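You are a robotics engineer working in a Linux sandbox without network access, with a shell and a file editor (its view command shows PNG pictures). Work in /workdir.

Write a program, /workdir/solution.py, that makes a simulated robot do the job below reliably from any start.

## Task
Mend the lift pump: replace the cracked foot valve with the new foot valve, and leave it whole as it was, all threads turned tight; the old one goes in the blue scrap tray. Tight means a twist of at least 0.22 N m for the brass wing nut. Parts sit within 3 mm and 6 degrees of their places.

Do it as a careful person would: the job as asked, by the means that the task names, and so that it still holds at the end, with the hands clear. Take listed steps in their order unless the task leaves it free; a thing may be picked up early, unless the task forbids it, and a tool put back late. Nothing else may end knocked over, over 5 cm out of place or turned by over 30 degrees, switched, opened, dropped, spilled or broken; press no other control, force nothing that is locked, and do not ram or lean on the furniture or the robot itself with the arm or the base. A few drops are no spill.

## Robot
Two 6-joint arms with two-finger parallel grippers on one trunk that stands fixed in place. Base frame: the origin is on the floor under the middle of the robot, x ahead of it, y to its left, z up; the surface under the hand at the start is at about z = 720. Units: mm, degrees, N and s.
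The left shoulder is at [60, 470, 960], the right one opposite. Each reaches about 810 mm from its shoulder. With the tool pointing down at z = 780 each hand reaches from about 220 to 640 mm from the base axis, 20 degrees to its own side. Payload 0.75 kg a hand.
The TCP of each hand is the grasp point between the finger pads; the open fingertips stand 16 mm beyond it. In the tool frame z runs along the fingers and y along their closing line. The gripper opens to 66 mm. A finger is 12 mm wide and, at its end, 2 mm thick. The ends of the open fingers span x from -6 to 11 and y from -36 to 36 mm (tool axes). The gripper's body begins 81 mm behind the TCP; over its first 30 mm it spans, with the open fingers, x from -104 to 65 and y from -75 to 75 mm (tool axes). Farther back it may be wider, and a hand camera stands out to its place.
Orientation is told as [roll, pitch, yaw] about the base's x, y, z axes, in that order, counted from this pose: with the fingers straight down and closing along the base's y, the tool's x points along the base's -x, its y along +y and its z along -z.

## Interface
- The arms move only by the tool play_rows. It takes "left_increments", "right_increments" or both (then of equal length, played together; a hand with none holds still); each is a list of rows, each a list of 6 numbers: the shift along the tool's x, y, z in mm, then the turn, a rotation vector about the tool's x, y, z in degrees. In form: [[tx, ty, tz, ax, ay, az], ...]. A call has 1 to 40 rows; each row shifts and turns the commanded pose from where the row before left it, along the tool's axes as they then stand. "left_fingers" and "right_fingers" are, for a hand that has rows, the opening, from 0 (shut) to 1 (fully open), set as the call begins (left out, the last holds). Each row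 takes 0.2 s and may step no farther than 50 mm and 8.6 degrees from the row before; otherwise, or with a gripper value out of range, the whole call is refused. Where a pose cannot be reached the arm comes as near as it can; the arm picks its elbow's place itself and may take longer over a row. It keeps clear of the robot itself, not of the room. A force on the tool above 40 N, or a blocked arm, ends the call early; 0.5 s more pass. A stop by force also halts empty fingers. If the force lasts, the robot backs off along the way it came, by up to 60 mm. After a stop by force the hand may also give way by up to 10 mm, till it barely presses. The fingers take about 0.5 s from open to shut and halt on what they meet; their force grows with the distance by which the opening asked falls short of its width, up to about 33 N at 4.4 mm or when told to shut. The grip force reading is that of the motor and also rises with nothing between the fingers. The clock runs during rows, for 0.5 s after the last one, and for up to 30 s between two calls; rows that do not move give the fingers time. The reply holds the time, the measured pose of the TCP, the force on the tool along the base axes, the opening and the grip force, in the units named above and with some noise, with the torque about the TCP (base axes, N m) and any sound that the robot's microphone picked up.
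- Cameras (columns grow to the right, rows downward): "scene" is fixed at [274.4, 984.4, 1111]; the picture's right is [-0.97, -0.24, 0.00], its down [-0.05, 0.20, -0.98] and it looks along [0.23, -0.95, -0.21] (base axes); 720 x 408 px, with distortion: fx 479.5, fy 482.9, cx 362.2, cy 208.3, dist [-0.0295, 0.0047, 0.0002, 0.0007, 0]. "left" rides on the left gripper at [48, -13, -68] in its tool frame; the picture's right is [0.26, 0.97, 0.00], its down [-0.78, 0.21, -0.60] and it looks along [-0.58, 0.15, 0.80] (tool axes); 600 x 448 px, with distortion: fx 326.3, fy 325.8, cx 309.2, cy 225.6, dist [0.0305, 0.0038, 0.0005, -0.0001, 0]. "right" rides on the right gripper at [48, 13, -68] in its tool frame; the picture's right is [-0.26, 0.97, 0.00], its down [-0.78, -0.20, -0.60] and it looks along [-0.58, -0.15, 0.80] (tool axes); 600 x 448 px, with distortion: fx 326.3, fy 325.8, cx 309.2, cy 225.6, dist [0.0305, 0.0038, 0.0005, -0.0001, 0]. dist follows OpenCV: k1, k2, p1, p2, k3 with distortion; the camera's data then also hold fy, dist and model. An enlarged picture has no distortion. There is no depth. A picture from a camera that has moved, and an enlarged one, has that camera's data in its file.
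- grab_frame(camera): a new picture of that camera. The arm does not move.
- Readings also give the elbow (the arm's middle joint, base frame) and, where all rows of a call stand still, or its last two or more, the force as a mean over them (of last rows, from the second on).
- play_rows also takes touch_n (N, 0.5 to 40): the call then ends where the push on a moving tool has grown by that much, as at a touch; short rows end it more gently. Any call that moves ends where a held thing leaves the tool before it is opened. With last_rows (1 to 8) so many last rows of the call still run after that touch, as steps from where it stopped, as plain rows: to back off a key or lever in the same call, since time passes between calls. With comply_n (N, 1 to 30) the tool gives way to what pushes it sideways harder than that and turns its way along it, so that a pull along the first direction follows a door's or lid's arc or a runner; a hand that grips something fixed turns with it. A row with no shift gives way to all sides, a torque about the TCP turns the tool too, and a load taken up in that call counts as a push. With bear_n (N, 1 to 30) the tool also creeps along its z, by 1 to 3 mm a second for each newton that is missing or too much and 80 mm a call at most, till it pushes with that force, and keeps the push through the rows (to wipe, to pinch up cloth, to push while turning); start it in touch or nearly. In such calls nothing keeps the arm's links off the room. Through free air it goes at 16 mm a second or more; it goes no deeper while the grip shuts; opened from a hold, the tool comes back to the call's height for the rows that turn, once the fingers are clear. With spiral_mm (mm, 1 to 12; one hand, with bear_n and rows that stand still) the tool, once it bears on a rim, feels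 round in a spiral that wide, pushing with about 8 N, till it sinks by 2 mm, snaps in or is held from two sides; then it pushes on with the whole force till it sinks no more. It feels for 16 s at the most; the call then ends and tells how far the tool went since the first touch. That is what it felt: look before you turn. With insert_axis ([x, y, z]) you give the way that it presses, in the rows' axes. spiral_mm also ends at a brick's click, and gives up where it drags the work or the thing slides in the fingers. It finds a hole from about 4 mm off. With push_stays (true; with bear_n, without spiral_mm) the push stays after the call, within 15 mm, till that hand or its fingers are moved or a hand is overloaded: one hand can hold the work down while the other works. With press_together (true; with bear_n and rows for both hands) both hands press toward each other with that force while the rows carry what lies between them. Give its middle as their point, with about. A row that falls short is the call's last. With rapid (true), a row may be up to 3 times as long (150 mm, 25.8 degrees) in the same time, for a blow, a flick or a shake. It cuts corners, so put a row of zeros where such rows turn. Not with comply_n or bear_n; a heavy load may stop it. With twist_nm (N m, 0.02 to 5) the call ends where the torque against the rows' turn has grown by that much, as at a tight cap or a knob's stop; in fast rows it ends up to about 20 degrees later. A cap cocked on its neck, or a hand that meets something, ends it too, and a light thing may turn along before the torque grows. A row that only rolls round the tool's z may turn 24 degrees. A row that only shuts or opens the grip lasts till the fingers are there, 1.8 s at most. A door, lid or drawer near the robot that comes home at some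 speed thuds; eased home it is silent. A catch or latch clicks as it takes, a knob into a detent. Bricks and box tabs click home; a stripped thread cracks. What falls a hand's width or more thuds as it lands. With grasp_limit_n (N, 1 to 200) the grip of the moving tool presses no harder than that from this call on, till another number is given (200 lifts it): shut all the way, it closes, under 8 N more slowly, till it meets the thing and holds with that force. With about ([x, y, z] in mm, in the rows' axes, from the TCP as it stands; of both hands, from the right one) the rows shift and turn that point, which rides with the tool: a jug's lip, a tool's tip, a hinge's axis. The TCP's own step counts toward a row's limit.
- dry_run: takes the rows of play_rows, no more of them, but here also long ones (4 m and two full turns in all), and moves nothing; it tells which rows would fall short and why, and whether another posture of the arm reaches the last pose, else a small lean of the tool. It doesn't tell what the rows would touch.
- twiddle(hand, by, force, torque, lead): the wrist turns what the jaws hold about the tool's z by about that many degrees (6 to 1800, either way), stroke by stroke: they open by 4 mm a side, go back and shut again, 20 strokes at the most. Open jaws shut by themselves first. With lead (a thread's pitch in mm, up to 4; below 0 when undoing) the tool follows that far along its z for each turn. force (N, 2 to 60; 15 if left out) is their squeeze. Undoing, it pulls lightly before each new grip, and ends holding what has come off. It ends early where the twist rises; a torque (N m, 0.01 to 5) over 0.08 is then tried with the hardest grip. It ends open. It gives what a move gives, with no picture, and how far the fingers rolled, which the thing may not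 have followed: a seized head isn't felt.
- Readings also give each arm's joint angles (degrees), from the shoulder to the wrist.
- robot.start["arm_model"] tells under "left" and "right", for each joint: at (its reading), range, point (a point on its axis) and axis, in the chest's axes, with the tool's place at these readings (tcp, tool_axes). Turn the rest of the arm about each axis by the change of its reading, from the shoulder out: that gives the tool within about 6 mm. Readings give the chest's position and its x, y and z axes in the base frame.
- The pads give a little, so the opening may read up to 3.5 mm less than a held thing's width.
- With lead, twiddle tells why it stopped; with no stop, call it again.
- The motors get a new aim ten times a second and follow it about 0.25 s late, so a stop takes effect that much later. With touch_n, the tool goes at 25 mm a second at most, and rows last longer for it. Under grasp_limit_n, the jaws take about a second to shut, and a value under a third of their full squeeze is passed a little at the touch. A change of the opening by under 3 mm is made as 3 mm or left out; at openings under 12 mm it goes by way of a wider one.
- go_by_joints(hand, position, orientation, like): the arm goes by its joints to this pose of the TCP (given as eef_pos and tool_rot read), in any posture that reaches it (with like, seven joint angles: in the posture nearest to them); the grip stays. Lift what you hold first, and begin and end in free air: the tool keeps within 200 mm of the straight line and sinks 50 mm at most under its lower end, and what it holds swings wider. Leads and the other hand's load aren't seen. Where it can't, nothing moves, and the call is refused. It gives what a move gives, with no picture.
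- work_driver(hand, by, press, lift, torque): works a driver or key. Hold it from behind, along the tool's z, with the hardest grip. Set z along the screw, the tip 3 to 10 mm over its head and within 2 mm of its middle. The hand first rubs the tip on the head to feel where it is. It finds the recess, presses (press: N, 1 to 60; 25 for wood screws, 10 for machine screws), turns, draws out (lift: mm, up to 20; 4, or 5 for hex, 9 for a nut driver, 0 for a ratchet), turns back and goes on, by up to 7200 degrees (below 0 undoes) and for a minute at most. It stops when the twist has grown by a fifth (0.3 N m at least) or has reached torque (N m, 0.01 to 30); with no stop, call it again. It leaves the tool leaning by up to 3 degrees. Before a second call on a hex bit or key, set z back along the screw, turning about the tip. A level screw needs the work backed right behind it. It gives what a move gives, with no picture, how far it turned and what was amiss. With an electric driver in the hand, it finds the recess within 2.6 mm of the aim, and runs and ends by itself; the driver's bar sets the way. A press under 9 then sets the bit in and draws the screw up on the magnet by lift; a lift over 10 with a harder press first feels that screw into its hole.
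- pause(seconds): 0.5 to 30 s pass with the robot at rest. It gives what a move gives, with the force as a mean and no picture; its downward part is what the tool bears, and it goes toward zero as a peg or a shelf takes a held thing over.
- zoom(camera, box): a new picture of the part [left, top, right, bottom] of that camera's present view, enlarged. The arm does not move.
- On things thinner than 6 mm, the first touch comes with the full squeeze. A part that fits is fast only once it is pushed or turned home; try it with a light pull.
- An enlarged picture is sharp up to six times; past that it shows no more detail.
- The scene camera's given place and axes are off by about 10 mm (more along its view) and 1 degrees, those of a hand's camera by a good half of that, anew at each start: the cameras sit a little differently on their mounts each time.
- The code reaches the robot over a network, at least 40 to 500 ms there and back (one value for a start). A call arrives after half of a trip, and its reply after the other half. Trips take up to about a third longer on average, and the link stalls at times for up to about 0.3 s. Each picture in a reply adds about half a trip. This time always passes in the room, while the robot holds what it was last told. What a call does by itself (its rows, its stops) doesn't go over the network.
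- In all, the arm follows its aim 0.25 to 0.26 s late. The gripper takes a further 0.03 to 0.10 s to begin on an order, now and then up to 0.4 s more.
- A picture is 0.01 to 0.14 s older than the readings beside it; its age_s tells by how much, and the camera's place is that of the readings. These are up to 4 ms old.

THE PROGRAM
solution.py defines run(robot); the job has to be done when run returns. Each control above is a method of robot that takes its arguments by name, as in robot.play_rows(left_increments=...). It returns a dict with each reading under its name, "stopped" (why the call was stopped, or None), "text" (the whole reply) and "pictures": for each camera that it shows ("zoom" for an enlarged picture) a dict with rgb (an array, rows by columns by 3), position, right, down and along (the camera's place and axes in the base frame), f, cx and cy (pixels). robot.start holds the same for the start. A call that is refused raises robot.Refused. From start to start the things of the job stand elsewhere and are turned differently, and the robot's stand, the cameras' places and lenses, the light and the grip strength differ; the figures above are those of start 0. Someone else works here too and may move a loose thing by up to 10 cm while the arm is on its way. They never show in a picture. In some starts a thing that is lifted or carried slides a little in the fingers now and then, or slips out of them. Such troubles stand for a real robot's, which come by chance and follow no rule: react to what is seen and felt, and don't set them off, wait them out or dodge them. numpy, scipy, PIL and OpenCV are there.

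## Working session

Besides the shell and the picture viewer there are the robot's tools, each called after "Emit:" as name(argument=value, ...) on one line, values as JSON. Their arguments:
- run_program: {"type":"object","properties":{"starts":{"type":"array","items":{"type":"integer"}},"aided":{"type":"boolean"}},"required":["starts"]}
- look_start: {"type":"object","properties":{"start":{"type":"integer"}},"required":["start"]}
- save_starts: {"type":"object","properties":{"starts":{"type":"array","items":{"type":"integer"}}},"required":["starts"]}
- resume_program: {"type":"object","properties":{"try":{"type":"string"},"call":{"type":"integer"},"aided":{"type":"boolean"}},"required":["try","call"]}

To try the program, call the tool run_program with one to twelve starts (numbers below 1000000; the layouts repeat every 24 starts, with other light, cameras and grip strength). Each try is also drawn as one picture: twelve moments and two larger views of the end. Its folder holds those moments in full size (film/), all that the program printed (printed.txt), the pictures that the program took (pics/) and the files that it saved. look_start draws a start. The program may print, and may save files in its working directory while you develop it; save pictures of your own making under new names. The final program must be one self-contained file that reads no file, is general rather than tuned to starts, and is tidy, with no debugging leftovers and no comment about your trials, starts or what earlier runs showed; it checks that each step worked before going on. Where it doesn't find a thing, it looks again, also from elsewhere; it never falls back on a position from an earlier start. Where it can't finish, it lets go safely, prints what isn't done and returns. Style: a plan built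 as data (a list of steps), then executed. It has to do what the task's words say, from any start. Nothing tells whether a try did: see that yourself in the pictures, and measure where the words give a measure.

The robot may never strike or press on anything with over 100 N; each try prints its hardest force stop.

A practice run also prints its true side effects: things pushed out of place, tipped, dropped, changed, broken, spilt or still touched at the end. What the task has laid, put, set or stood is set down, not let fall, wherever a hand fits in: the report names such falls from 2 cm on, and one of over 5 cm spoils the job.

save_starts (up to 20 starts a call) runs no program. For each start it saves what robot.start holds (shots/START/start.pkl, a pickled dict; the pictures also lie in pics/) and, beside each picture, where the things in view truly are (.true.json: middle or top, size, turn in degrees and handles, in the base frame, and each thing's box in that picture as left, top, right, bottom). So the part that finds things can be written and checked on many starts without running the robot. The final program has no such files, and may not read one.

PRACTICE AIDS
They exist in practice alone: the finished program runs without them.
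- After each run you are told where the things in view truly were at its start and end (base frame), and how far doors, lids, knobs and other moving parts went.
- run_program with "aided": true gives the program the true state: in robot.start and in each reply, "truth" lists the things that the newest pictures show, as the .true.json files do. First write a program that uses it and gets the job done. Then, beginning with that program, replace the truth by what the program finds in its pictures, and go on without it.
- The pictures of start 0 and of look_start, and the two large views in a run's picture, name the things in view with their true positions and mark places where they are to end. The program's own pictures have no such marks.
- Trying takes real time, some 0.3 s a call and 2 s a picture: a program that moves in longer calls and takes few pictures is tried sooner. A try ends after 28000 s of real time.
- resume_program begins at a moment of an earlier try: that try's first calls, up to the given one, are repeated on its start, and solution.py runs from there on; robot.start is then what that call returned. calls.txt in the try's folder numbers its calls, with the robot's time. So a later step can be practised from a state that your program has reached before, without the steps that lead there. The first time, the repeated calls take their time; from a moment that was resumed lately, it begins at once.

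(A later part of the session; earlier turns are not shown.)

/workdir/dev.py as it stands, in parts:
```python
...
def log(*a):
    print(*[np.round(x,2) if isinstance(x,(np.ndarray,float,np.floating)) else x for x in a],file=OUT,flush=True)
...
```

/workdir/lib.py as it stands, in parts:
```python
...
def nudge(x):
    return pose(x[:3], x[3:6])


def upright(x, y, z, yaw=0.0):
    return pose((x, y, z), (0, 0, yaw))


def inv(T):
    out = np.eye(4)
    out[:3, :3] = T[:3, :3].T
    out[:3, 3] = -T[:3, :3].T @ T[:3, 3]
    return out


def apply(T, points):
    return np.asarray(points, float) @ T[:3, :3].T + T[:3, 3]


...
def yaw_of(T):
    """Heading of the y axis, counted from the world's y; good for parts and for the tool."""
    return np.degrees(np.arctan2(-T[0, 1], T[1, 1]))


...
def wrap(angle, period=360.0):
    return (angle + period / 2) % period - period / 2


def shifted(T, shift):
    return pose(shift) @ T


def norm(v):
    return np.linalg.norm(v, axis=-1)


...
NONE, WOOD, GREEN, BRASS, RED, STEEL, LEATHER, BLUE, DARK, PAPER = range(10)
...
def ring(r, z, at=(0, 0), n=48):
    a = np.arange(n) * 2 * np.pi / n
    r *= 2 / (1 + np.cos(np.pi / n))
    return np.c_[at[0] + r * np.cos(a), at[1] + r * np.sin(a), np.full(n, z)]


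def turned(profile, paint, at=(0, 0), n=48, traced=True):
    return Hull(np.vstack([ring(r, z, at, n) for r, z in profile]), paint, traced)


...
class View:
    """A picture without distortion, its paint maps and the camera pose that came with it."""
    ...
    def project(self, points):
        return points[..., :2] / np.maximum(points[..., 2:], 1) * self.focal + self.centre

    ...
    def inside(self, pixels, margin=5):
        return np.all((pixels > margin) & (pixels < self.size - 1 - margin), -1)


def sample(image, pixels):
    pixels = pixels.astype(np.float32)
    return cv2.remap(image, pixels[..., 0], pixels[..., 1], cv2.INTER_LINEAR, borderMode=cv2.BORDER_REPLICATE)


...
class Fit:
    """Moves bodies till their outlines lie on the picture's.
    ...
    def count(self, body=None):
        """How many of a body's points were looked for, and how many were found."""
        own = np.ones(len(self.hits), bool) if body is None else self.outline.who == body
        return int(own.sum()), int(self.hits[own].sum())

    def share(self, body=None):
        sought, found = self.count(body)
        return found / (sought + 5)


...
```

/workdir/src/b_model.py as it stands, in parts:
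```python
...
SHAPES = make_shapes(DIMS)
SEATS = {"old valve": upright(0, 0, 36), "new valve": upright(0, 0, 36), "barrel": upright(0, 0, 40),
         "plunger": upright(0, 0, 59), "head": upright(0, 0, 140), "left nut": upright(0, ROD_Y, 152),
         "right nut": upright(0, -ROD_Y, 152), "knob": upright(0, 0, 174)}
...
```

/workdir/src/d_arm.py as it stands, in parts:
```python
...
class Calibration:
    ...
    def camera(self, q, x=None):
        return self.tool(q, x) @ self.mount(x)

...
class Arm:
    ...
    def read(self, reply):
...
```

View /workdir/v/plat.png

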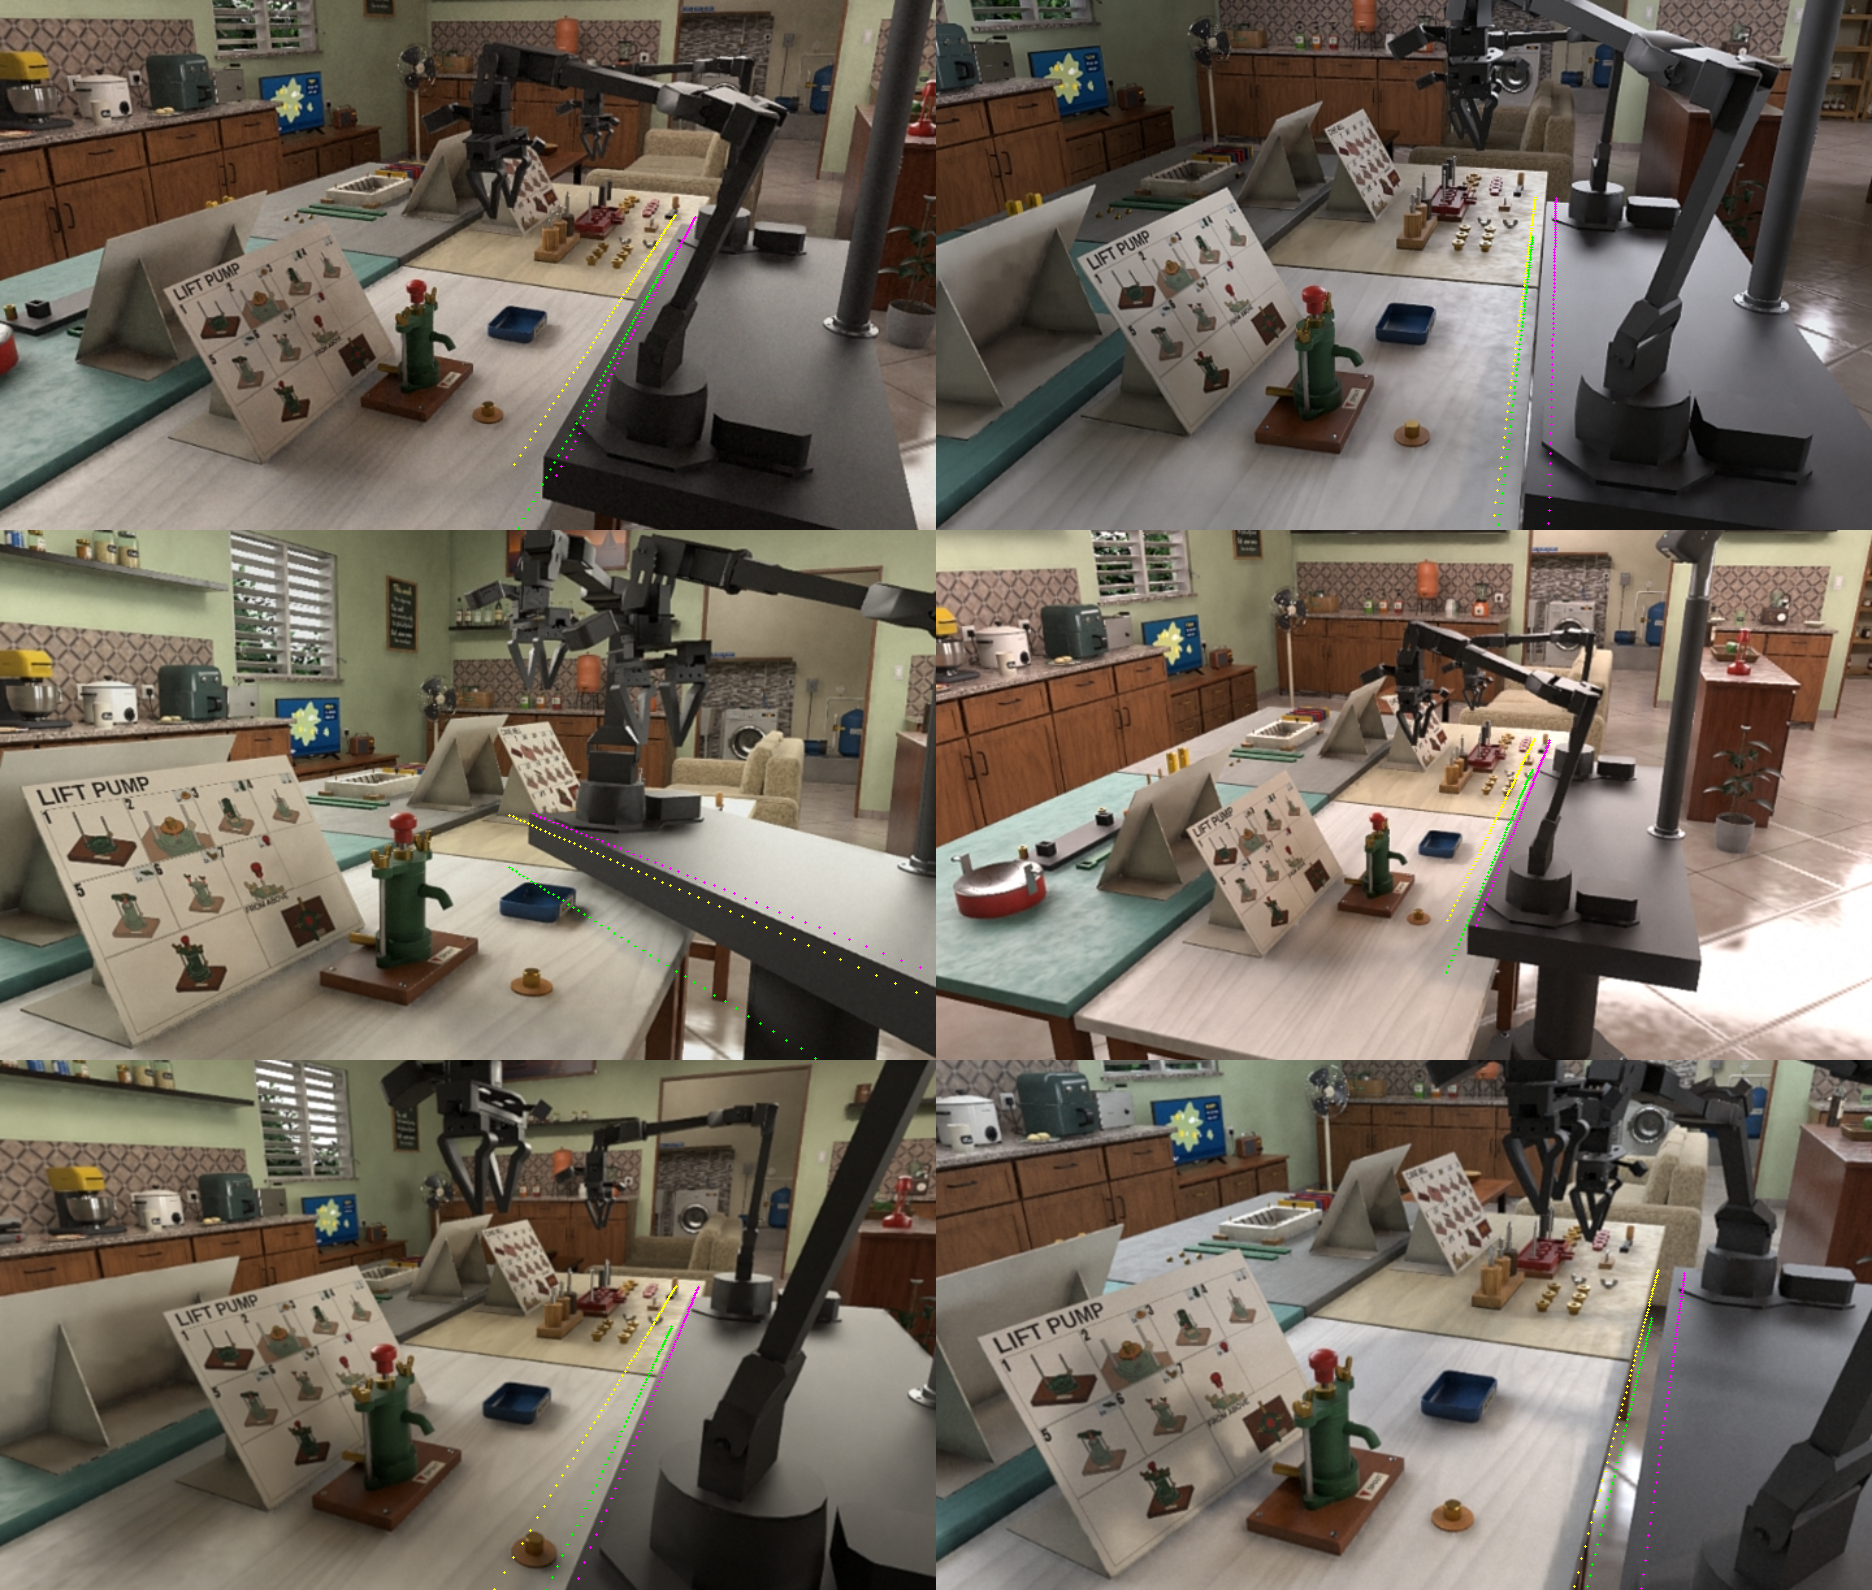

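```bash
cd /workdir
cat > src/d_find.py <<'E'


# ---------------------------------------------------------------- finding things in a picture

def dots(r, z, paint, weight, n=8):
    return [(*point, paint, weight / n) for point in ring(r, z, n=n)]


# Where, about a thing's axis, its paints should (+) and should not (-) show, however it is turned.
MARKS = {
    "pump": [*(d for z in (50, 80, 110, 140) for d in dots(12, z, GREEN, 0.25, 4)), *dots(6, 197, RED, 0.6, 4),
             *dots(56, 20, WOOD, 0.7, 12), *dots(130, 90, GREEN, -0.7), *dots(130, 0, WOOD, -0.4)],
    "barrel": [*dots(20, 112, GREEN, 0.6), *dots(10, 50, GREEN, 0.4), *dots(90, 112, GREEN, -1)],
    "valve": [*dots(4, 20, BRASS, 0.5), *dots(20, 4, LEATHER, 0.7), *dots(38, 4, LEATHER, -1, 12)],
    "nut": [*dots(6, 9, BRASS, 1), *dots(22, 4, LEATHER, -0.6, 12), *dots(34, 9, BRASS, -1, 12)],
    "knob": [*dots(8, 22, RED, 1), *dots(38, 22, RED, -1, 12)],
    "tray": [*dots(20, 15, BLUE, 0.4), *dots(42, 15, BLUE, 0.6), *dots(100, 15, BLUE, -1, 12)],
}


def spots(view, camera, marks, middle, reach, step, most=3):
    """The places on the table, best first, where the picture's colours suit the marks."""
    run = np.arange(-reach, reach + 1, step)
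    x, y = np.meshgrid(middle[0] + run, middle[1] + run)
    seen = apply(inv(camera), np.stack([x, y, 0 * x], -1))
    score = np.zeros(x.shape, np.float32)
    for *offset, paint, weight in marks:
        pixels = view.project(seen + np.array(offset) @ camera[:3, :3]).clip(-9, 2000)
        score += weight * sample(view.maps[paint], pixels) * view.inside(pixels, 0)
    score = cv2.GaussianBlur(score, (0, 0), 1.0)
    peaks = np.argwhere((score >= cv2.dilate(score, np.ones((9, 9)))) & (score > 0.2))
    return [(x[i, j], y[i, j]) for i, j in sorted(peaks, key=lambda p: -score[p[0], p[1]])[:most]]


def narrowing(view, distance, error):
    """How far, round by round, to seek edges that are at first off by about this many mm."""
    first = float(np.clip(error * view.focal[0] / distance, 4, 40))
    return [*np.geomspace(first, 2.5, 2 + int(np.log(first / 2.5) / 0.4)), 2]


WHOLE_PUMP = ["base", "barrel", "head", "knob"]


def find_pump(view, camera, doubt, middle, reach, yaws):
    """The best fit of the whole pump to a picture whose camera is off by about `doubt`, or None."""
    best, spread = None, np.r_[doubt, 15, 15, 15]
    for x0, y0 in spots(view, camera, MARKS["pump"], middle, reach, 6):
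        reaches = narrowing(view, norm(camera[:3, 3] - (x0, y0, 80)), 24)
        for yaw in yaws:
            def pump(x, start=upright(x0, y0, 0, yaw)):
                return start @ upright(*(x * spread)[6:8], 0, x[8] * spread[8])

            def place(x):
                T = inv(camera @ nudge(x[:6] * spread[:6])) @ pump(x)
                return [(SHAPES[name], T @ SEATS[name]) for name in WHOLE_PUMP]

            fit = Fit(view, place, len(WHOLE_PUMP), np.zeros(9), reaches)
            fit.pump = pump(fit.x)
            if fit.count()[1] > 50 and (best is None or fit.share() > best.share()):
                best = fit
        if best and best.share() > 0.6:
            break
    return best if best and best.share() > 0.45 else None
E
git mv 2>/dev/null; mv src/d_arm.py src/e_arm.py; mv src/e_work.py old_work.py
python - <<'E'
s=open('/workdir/src/b_model.py').read()
s=s.replace('SEATS = {"old valve"','SEATS = {"base": np.eye(4), "old valve"')
open('/workdir/src/b_model.py','w').write(s)
E
cat > t8.py <<'E'
import pickle,glob,json,time,sys
exec(''.join(open(f).read() for f in sorted(glob.glob('/workdir/src/[a-d]_*.py'))));exec(open('/workdir/dev.py').read())
def truth(s):
    T={}
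    for f in sorted(glob.glob(f'shots/{s}/pics/*.true.json')):
        d=json.load(open(f));d=d if isinstance(d,list) else d.get('things',d)
        for t in d:
            if 'centre' in t: T.setdefault(t['name'],t)
    return T
if __name__=='__main__':
  for s in range(int(sys.argv[1]),int(sys.argv[2])):
    st=pickle.load(open(f'shots/{s}/start.pkl','rb'));h=truth(s)['pump head'];out=[]
    for cam,doubt in (('scene',[10,10,12,1,1,1]),('right' if s%24==7 else 'left',[10,10,10,3,3,3])):
        t=time.time();v=View(st['pictures'][cam]);f=find_pump(v,shifted(v.given,(0,0,-720)),doubt,(500,0),550,range(0,360,45))
        out+=[cam,np.r_[f.pump[:2,3]-h['centre'][:2],wrap(yaw_of(f.pump)-h['yaw']-90)] if f else None,f.count() if f else None,round(f.share(),2) if f else None,round(time.time()-t,1)]
    log(s,*out)
E
export OMP_NUM_THREADS=1 OPENBLAS_NUM_THREADS=1; (python t8.py 0 20 > v/a.txt &  python t8.py 20 40 > v/b.txt; wait); cat v/a.txt v/b.txt
```

```text
0 scene [-6.76 26.46 -0.09] (219, 167) 0.75 0.5 left [-5.4  -2.24 -0.77] (285, 168) 0.58 0.9
1 scene [6.17 9.52 0.07] (157, 127) 0.78 0.4 left [-1.88  4.08  1.2 ] (319, 179) 0.55 1.1
2 scene [  3.91 -14.94   0.41] (241, 186) 0.76 0.5 left [4.07 7.34 2.09] (281, 219) 0.77 0.6
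3 scene [-22.85  36.29   0.41] (214, 150) 0.68 0.5 left [9.9  3.11 0.72] (340, 211) 0.61 0.7
4 scene [ 8.47 -3.14 -0.06] (225, 176) 0.77 0.5 left [-3.49  0.62  0.27] (280, 173) 0.61 0.6
5 scene [ 4.72 -9.69  0.09] (197, 161) 0.8 0.4 left [ 5.2   6.29 -0.39] (243, 182) 0.73 0.6
6 scene [ 2.58 11.93  0.23] (188, 148) 0.77 0.4 left [-0.43  2.5  -0.45] (297, 176) 0.58 1.1
7 scene [10.96 16.64  0.17] (192, 135) 0.69 0.5 right None None None 1.5
8 scene [ 14.03 -28.07  -0.14] (133, 84) 0.61 0.4 left None None None 1.6
9 scene [-14.28  30.16   1.03] (155, 97) 0.61 0.7 left [ 6.77 14.02  3.12] (257, 202) 0.77 0.6
10 scene [-17.87  18.36   0.31] (200, 146) 0.71 0.5 left [ -9.79 -13.24  -2.58] (272, 174) 0.63 0.7
11 scene [ 2.76 -3.67 -0.25] (212, 160) 0.74 0.5 left [-1.96  0.63  1.53] (306, 186) 0.6 1.4
12 scene [ -7.49 -11.09  -0.09] (229, 172) 0.74 0.5 left [ 2.01 -2.65 -0.11] (278, 186) 0.66 0.6
13 scene [-14.26  54.09   1.94] (123, 74) 0.58 0.7 left [-4.93 -4.09 -1.94] (299, 213) 0.7 0.7
14 scene [ 13.89 -16.66   0.35] (257, 202) 0.77 0.5 left [-8.08 -1.06 -0.73] (347, 227) 0.64 0.9
15 scene [ 9.23 20.86 -0.66] (153, 128) 0.81 0.4 left None None None 1.5
16 scene [ 6.47 -7.48 -0.04] (209, 161) 0.75 0.4 left [-1.01 20.84  4.67] (290, 150) 0.51 1.3
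17 scene [-9.39 16.06  0.61] (226, 157) 0.68 0.5 left [-0.62 -1.74  1.72] (384, 203) 0.52 1.5
18 scene [  8.82 -22.6   -0.57] (161, 128) 0.77 0.4 left None None None 1.2
19 scene [-28.25   4.94   0.55] (136, 112) 0.79 0.4 left None None None 1.6
20 scene [-10.84  -0.08  -1.01] (169, 139) 0.8 0.4 left None None None 1.3
21 scene [ 11.61 -18.45  -0.03] (209, 162) 0.76 0.5 left None None None 1.8
22 scene [-7.58  0.57 -0.33] (129, 104) 0.78 0.3 left [0.31 6.56 2.5 ] (374, 221) 0.58 1.5
23 scene [-13.64   4.05  -0.02] (157, 128) 0.79 0.4 left [-5.95 -0.01 -0.18] (300, 220) 0.72 0.6
24 scene [-31.07  44.55   0.44] (178, 110) 0.6 0.4 left [-0.66 -6.75 -1.34] (290, 159) 0.54 1.2
25 scene [-6.64 -2.26 -0.23] (144, 114) 0.77 0.4 left [-0.48  1.62  0.71] (267, 169) 0.62 0.6
26 scene [-18.56 -13.88   0.24] (125, 85) 0.65 0.3 left [7.67 7.67 1.07] (276, 205) 0.73 0.5
27 scene [-9.93 15.9   0.46] (153, 105) 0.66 0.4 left [-7.37  7.39  0.65] (276, 183) 0.65 0.7
28 scene [6.89 7.03 0.14] (204, 153) 0.73 0.6 left None None None 1.6
29 scene [-31.09   9.94   0.31] (129, 103) 0.77 0.4 left [-5.39 -4.79 -0.52] (247, 200) 0.79 0.6
30 scene [25.41 22.8   1.33] (172, 134) 0.76 0.4 left [-4.39  1.78 -0.65] (276, 177) 0.63 0.6
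31 scene [-2.51  6.49  0.2 ] (197, 129) 0.64 0.5 right None None None 1.4
32 scene [-35.61  21.38  -0.3 ] (133, 94) 0.68 0.4 left None None None 1.1
33 scene [ 13.33 -10.42   0.67] (120, 92) 0.74 0.3 left [ 6.12 10.77  3.55] (254, 201) 0.78 0.6
34 scene [-0.38  5.38  0.37] (138, 111) 0.78 0.4 left [-4.77 -9.45 -1.57] (331, 179) 0.53 1.3
35 scene [ 4.5  10.38  0.54] (179, 129) 0.7 0.4 left [ 3.88 11.96  1.51] (285, 204) 0.7 0.6
36 scene [-22.03  -8.46  -0.25] (166, 126) 0.74 0.4 left None None None 1.3
37 scene [7.73 5.32 0.86] (160, 132) 0.8 0.4 left [-2.33 -4.43 -1.79] (251, 185) 0.72 0.6
38 scene [ 8.73 -0.08 -0.61] (134, 115) 0.83 0.4 left [-38.58 -11.36  -1.51] (361, 170) 0.46 1.8
39 scene [  2.07 -14.91  -0.45] (115, 96) 0.8 0.4 left [10.49 14.53  1.95] (251, 171) 0.67 0.6
```

```bash
cd /workdir && ls -la . src && cat src/a_geom.py src/b_model.py
```

```text
.:
total 228
drwxr-xr-x  8 agent agent  4096 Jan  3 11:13 .
drwxr-xr-x 22 root  root   4096 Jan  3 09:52 ..
-rw-r--r--  1 agent agent  1996 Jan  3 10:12 base.py
-rw-r--r--  1 agent agent  3722 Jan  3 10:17 cams0.pkl
-rw-r--r--  1 agent agent  2548 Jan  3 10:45 dev.py
-rw-r--r--  1 agent agent  1814 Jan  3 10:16 dimfit.py
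-rw-r--r--  1 agent agent  4203 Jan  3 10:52 dims.py
-rw-r--r--  1 agent agent  2933 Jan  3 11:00 e1.py
-rw-r--r--  1 agent agent  1161 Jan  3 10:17 kin.py
-rw-r--r--  1 agent agent 31152 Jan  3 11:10 lib.py
-rw-r--r--  1 agent agent  2887 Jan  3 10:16 model.py
-rw-r--r--  1 agent agent   784 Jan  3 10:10 mont.py
-rw-r--r--  1 agent agent  3503 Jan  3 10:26 old_work.py
drwxr-xr-x  2 agent agent  4096 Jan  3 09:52 pics
-rw-r--r--  1 agent agent  1276 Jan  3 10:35 plot.py
drwxr-xr-x 15 agent agent  4096 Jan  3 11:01 runs
drwxr-xr-x 42 agent agent  4096 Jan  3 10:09 shots
-rw-r--r--  1 agent agent 37372 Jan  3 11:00 solution.py
drwxr-xr-x  2 agent agent  4096 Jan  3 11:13 src
drwxr-xr-x  3 agent agent  4096 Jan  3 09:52 start0
-rw-r--r--  1 agent agent  1959 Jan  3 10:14 t1.py
-rw-r--r--  1 agent agent   711 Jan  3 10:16 t2.py
-rw-r--r--  1 agent agent  1393 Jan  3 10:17 t3.py
-rw-r--r--  1 agent agent  1206 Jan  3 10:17 t4.py
-rw-r--r--  1 agent agent  1956 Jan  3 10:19 t5.py
-rw-r--r--  1 agent agent  1028 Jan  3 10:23 t6.py
-rw-r--r--  1 agent agent   774 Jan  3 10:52 t7.py
-rw-r--r--  1 agent agent   999 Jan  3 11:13 t8.py
-rw-r--r--  1 agent agent   773 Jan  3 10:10 tab.py
drwxr-xr-x  2 agent agent  4096 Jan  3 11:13 v
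-rw-r--r--  1 agent agent  8619 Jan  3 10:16 vis.py
-rw-r--r--  1 agent agent  1218 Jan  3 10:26 x1.py
-rw-r--r--  1 agent agent   635 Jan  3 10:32 x2.py
-rw-r--r--  1 agent agent  1818 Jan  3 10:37 x3.py
-rw-r--r--  1 agent agent  1272 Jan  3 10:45 x4.py
-rw-r--r--  1 agent agent  2710 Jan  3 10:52 x5.py
-rw-r--r--  1 agent agent   739 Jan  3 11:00 x6.py

src:
total 48
drwxr-xr-x 2 agent agent  4096 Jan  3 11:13 .
drwxr-xr-x 8 agent agent  4096 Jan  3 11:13 ..
-rw-r--r-- 1 agent agent  5178 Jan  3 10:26 a_geom.py
-rw-r--r-- 1 agent agent  4317 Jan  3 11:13 b_model.py
-rw-r--r-- 1 agent agent  8097 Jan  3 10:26 c_view.py
-rw-r--r-- 1 agent agent  3152 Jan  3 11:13 d_find.py
-rw-r--r-- 1 agent agent 10076 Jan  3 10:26 e_arm.py
import cv2
import numpy as np
from scipy.spatial import ConvexHull
from scipy.spatial.transform import Rotation as Rot

# ---------------------------------------------------------------- poses (4 x 4; mm and degrees)

DOWN = np.diag([-1.0, 1.0, -1.0, 1.0])


def pose(shift=(0, 0, 0), turn=(0, 0, 0)):
    T = np.eye(4)
    T[:3, :3] = Rot.from_rotvec(turn, degrees=True).as_matrix()
    T[:3, 3] = shift
    return T


def nudge(x):
    return pose(x[:3], x[3:6])


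def upright(x, y, z, yaw=0.0):
    return pose((x, y, z), (0, 0, yaw))


def inv(T):
    out = np.eye(4)
    out[:3, :3] = T[:3, :3].T
    out[:3, 3] = -T[:3, :3].T @ T[:3, 3]
    return out


def apply(T, points):
    return np.asarray(points, float) @ T[:3, :3].T + T[:3, 3]


def turn_of(T):
    return Rot.from_matrix(T[:3, :3]).as_rotvec(degrees=True)


def six(T):
    return np.r_[T[:3, 3], turn_of(T)]


def yaw_of(T):
    """Heading of the y axis, counted from the world's y; good for parts and for the tool."""
    return np.degrees(np.arctan2(-T[0, 1], T[1, 1]))


def lean_of(T):
    return np.degrees(np.arccos(min(1.0, abs(T[2, 2]))))


def wrap(angle, period=360.0):
    return (angle + period / 2) % period - period / 2


def shifted(T, shift):
    return pose(shift) @ T


def norm(v):
    return np.linalg.norm(v, axis=-1)


def ramp(x, low, high):
    return np.clip((x - low) / (high - low), 0, 1)


# ---------------------------------------------------------------- shapes

NONE, WOOD, GREEN, BRASS, RED, STEEL, LEATHER, BLUE, DARK, PAPER = range(10)


class Hull:
    """A convex lump of one paint. One painted NONE is a hole in the other lumps of its part."""

    def __init__(self, points, paint, traced=True):
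        self.points, self.paint, self.traced = np.asarray(points, float), paint, traced
        hull = ConvexHull(self.points)
        planes, face = np.unique(np.round(hull.equations, 5) + 0.0, axis=0, return_inverse=True)
        self.normals, self.offsets = planes[:, :3], -planes[:, 3]
        self.middle = (self.points.min(0) + self.points.max(0)) / 2
        self.radius = norm(self.points - self.middle).max()
        edges = np.array([(*np.delete(hull.simplices[i], k), face[i], face[j])
                          for i, near in enumerate(hull.neighbors) for k, j in enumerate(near) if j > i])
        bend = np.sum(self.normals[edges[:, 2]] * self.normals[edges[:, 3]], 1)
        self.edges, self.sharp = edges[bend < 0.99999], bend[bend < 0.99999] < 0.8

    def span(self, eye, rays):
        """Distances at which unit rays from the eye enter and leave."""
        enter, leave = np.full(len(rays), np.inf), np.full(len(rays), -np.inf)
        to = self.middle - eye
        near = np.nonzero(to @ to - (rays @ to) ** 2 < self.radius ** 2)[0]
        slope = rays[near] @ self.normals.T
        t = (self.offsets - self.normals @ eye) / np.where(np.abs(slope) < 1e-12, 1e-12, slope)
        enter[near] = np.where(slope < 0, t, 0).max(1, initial=0)
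        leave[near] = np.where(slope >= 0, t, 1e9).min(1, initial=1e9)
        return enter, leave

    def outline(self, eye):
        """The edges that can show as lines from the eye, as pairs of point numbers."""
        front = (self.normals @ eye > self.offsets)[self.edges[:, 2:]]
        shown = (front[:, 0] != front[:, 1]) | (self.sharp & (front[:, 0] | (self.paint == NONE)))
        return self.edges[shown, :2]


def ring(r, z, at=(0, 0), n=48):
    a = np.arange(n) * 2 * np.pi / n
    r *= 2 / (1 + np.cos(np.pi / n))
    return np.c_[at[0] + r * np.cos(a), at[1] + r * np.sin(a), np.full(n, z)]


def turned(profile, paint, at=(0, 0), n=48, traced=True):
    return Hull(np.vstack([ring(r, z, at, n) for r, z in profile]), paint, traced)


def drum(r, z0, z1, paint, at=(0, 0), n=48, traced=True):
    return turned([(r, z0), (r, z1)], paint, at, n, traced)


def prism(corners, z0, z1, paint, traced=True):
    return Hull([(x, y, z) for x, y in corners for z in (z0, z1)], paint, traced)


def rounded(half_x, half_y, r, z):
    return np.vstack([ring(r, z, (sx * (half_x - r), sy * (half_y - r)), 16) for sx in (1, -1) for sy in (1, -1)])


def pipe(a, b, r, paint, traced=True):
    R = Rot.align_vectors([np.subtract(b, a)], [[0, 0, 1]])[0].as_matrix()
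    return Hull(np.vstack([ring(r, 0, n=24) @ R.T + end for end in (a, b)]), paint, traced)


def cast(bodies, rays):
    """Depth, paint and body number of the first hit of each ray; bodies are (hulls, pose in the camera)."""
    depth, paint, who = np.full(len(rays), np.inf), np.zeros(len(rays), int), np.full(len(rays), -1)
    for i, (hulls, T) in enumerate(bodies):
        eye, local = inv(T)[:3, 3], rays @ T[:3, :3]
        holes = [h.span(eye, local) for h in hulls if h.paint == NONE]
        for h in hulls:
            if h.paint == NONE:
                continue
            enter, leave = h.span(eye, local)
            for hole_in, hole_out in holes + holes[-2::-1]:
                enter = np.where((hole_in <= enter + 0.05) & (enter < hole_out), hole_out, enter)
            hit = (enter < leave - 0.05) & (enter < depth)
            depth[hit], paint[hit], who[hit] = enter[hit], h.paint, i
    return depth, paint, who


# ---------------------------------------------------------------- the pump's parts
# The world frame is the pump's: origin on the table under its axis, the spout toward -x, the tie rods on y.
# A part's own origin is the middle of its underside.

TABLE_Z = 720.0
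ROD_Y, ROD_TOP = 52.0, 161.5
SIDES = (1, -1)
DIMS = dict(px=65, py=100, ph=20, pc=1.5, fr=37.9, fz=49, seat_r=28.8, seat_z=36, lx0=-62.8, lx1=-40.7, ly0=-50.2, ly1=10, rodz=161.5,
            br=27.9, bore=23, sz=68, sx=50, sx2=69, sz2=56, sr=9, hr=28.9, er=12.9, gr=12.9, gz=24, gh=5.8, eh=5, web0=26.7, web1=8.3,
            kr=17.9, knr=11.9, kz0=16, kz1=19.5, kz2=31.2, ktr=10.6, nr=9.45, nz=12.9, nh=4.2, wt=2.2, w1=12.4, w2=19.6, w3=22, wz3=17.8, w4=18.1, wz4=10,
            vr=27, vz=4, vb=11, pr=22.5, pz=14, prod=5, tx=50, ty=65, tr=14, tw=3, tz=28, tb=3)


def make_shapes(d):
    g = type("d", (), d)
    valve = [drum(g.vr, 0, g.vz, LEATHER), turned([(g.vb, g.vz), (g.vb, 21.5), (g.vb - 1.5, 23)], BRASS, n=32)]
    wing = [(8, 2), (8, 12), (g.w1, 25), (g.w2, 25), (g.w3, g.wz3), (g.w4, g.wz4), (12, 2)]
    nut = [drum(g.nr, 0, g.nz, BRASS, n=32), drum(g.nh, 0, g.nz, NONE, n=24),
           *[Hull([(x, s * y, z) for x in (-g.wt, g.wt) for y, z in wing], BRASS) for s in SIDES]]
    return {
        "base": [Hull([(sx * (g.px - c), sy * (g.py - c), z) for sx in SIDES for sy in SIDES
                       for c, z in ((0, 0), (0, g.ph - g.pc), (g.pc, g.ph))], WOOD),
                 prism([(g.lx0, g.ly0), (g.lx1, g.ly0), (g.lx1, g.ly1), (g.lx0, g.ly1)], g.ph - 1, g.ph + 0.1, PAPER),
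                 drum(g.fr, g.ph, g.fz, GREEN), drum(g.seat_r, g.seat_z, g.fz, NONE),
                 pipe((35, 0, 30), (85, 0, 30), 7, BRASS, traced=False),
                 *[Hull(np.vstack([ring(9, z, (0, s * ROD_Y), 24) for z in (20, 32)]
                                  + [[(x, s * 28, z) for x in (-22, 22) for z in (20, 32)]]), GREEN, traced=False)
                   for s in SIDES],
                 *[drum(4, 32, g.rodz, STEEL, (0, s * ROD_Y), 24) for s in SIDES]],
        "old valve": valve,
        "new valve": valve,
        "barrel": [drum(g.br, 0, 100, GREEN), drum(g.bore, 0, 100, NONE),
                   pipe((-26, 0, g.sz), (-g.sx, 0, g.sz), g.sr, GREEN),
                   pipe((-g.sx + 2, 0, g.sz), (-g.sx2, 0, g.sz2), g.sr, GREEN)],
        "plunger": [drum(g.pr, 0, g.pz, LEATHER), drum(g.prod, g.pz, 131, STEEL, n=24)],
        "head": [drum(g.hr, 0, 12, GREEN), *[drum(g.er, 0, 12, GREEN, (0, s * ROD_Y), 32) for s in SIDES],
                 prism([(-g.web1, -52), (g.web1, -52), (g.web0, 0), (g.web1, 52), (-g.web1, 52), (-g.web0, 0)], 0, 12, GREEN),
                 drum(g.gr, 12, g.gz, BRASS, n=32), drum(g.gh, 0, g.gz, NONE, n=24),
                 *[drum(g.eh, 0, 12, NONE, (0, s * ROD_Y), 24) for s in SIDES]],
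        "left nut": nut,
        "right nut": nut,
        "knob": [drum(g.knr, 0, g.kz0, RED),
                 turned([(g.knr, g.kz0), (g.kr, g.kz1), (g.kr, g.kz2), (g.ktr, 37)], RED)],
        "tray": [Hull(np.vstack([rounded(g.tx - g.tb, g.ty - g.tb, g.tr - g.tb, 0), rounded(g.tx, g.ty, g.tr, 4), rounded(g.tx, g.ty, g.tr, g.tz)]), BLUE)],
    }


SHAPES = make_shapes(DIMS)
SEATS = {"base": np.eye(4), "old valve": upright(0, 0, 36), "new valve": upright(0, 0, 36), "barrel": upright(0, 0, 40),
         "plunger": upright(0, 0, 59), "head": upright(0, 0, 140), "left nut": upright(0, ROD_Y, 152),
         "right nut": upright(0, -ROD_Y, 152), "knob": upright(0, 0, 174)}

# The fingertips stand 16 mm beyond the TCP, and their middle lies a little toward the camera.
TIP = np.array([3.5, 0.0, 16.0])
FULL_OPENING = 66.0


def finger_shape(side):
    def section(up):
        return [(x, side * y, 16 - up) for x in (-1.44 - 0.37 * up, 8.46 + 0.2 * up)
                for y in (-0.2 + 0.1 * up, 1.6 + 0.43 * up)]
    knuckle = [(14 + 15 * np.cos(a), side * y, -47 + 15 * np.sin(a))
               for a in np.arange(12) * np.pi / 6 for y in (8, 25)]
    return [Hull(section(0) + section(48), DARK),
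            Hull(knuckle + section(48) + [(-30, side * 8, -55), (-30, side * 28, -55)], DARK, traced=False)]


FINGERS = {side: finger_shape(side) for side in SIDES}


def finger_bodies(mount, opening):
    return [(FINGERS[s], inv(mount) @ pose((0, s * opening / 2, 0))) for s in SIDES]
```

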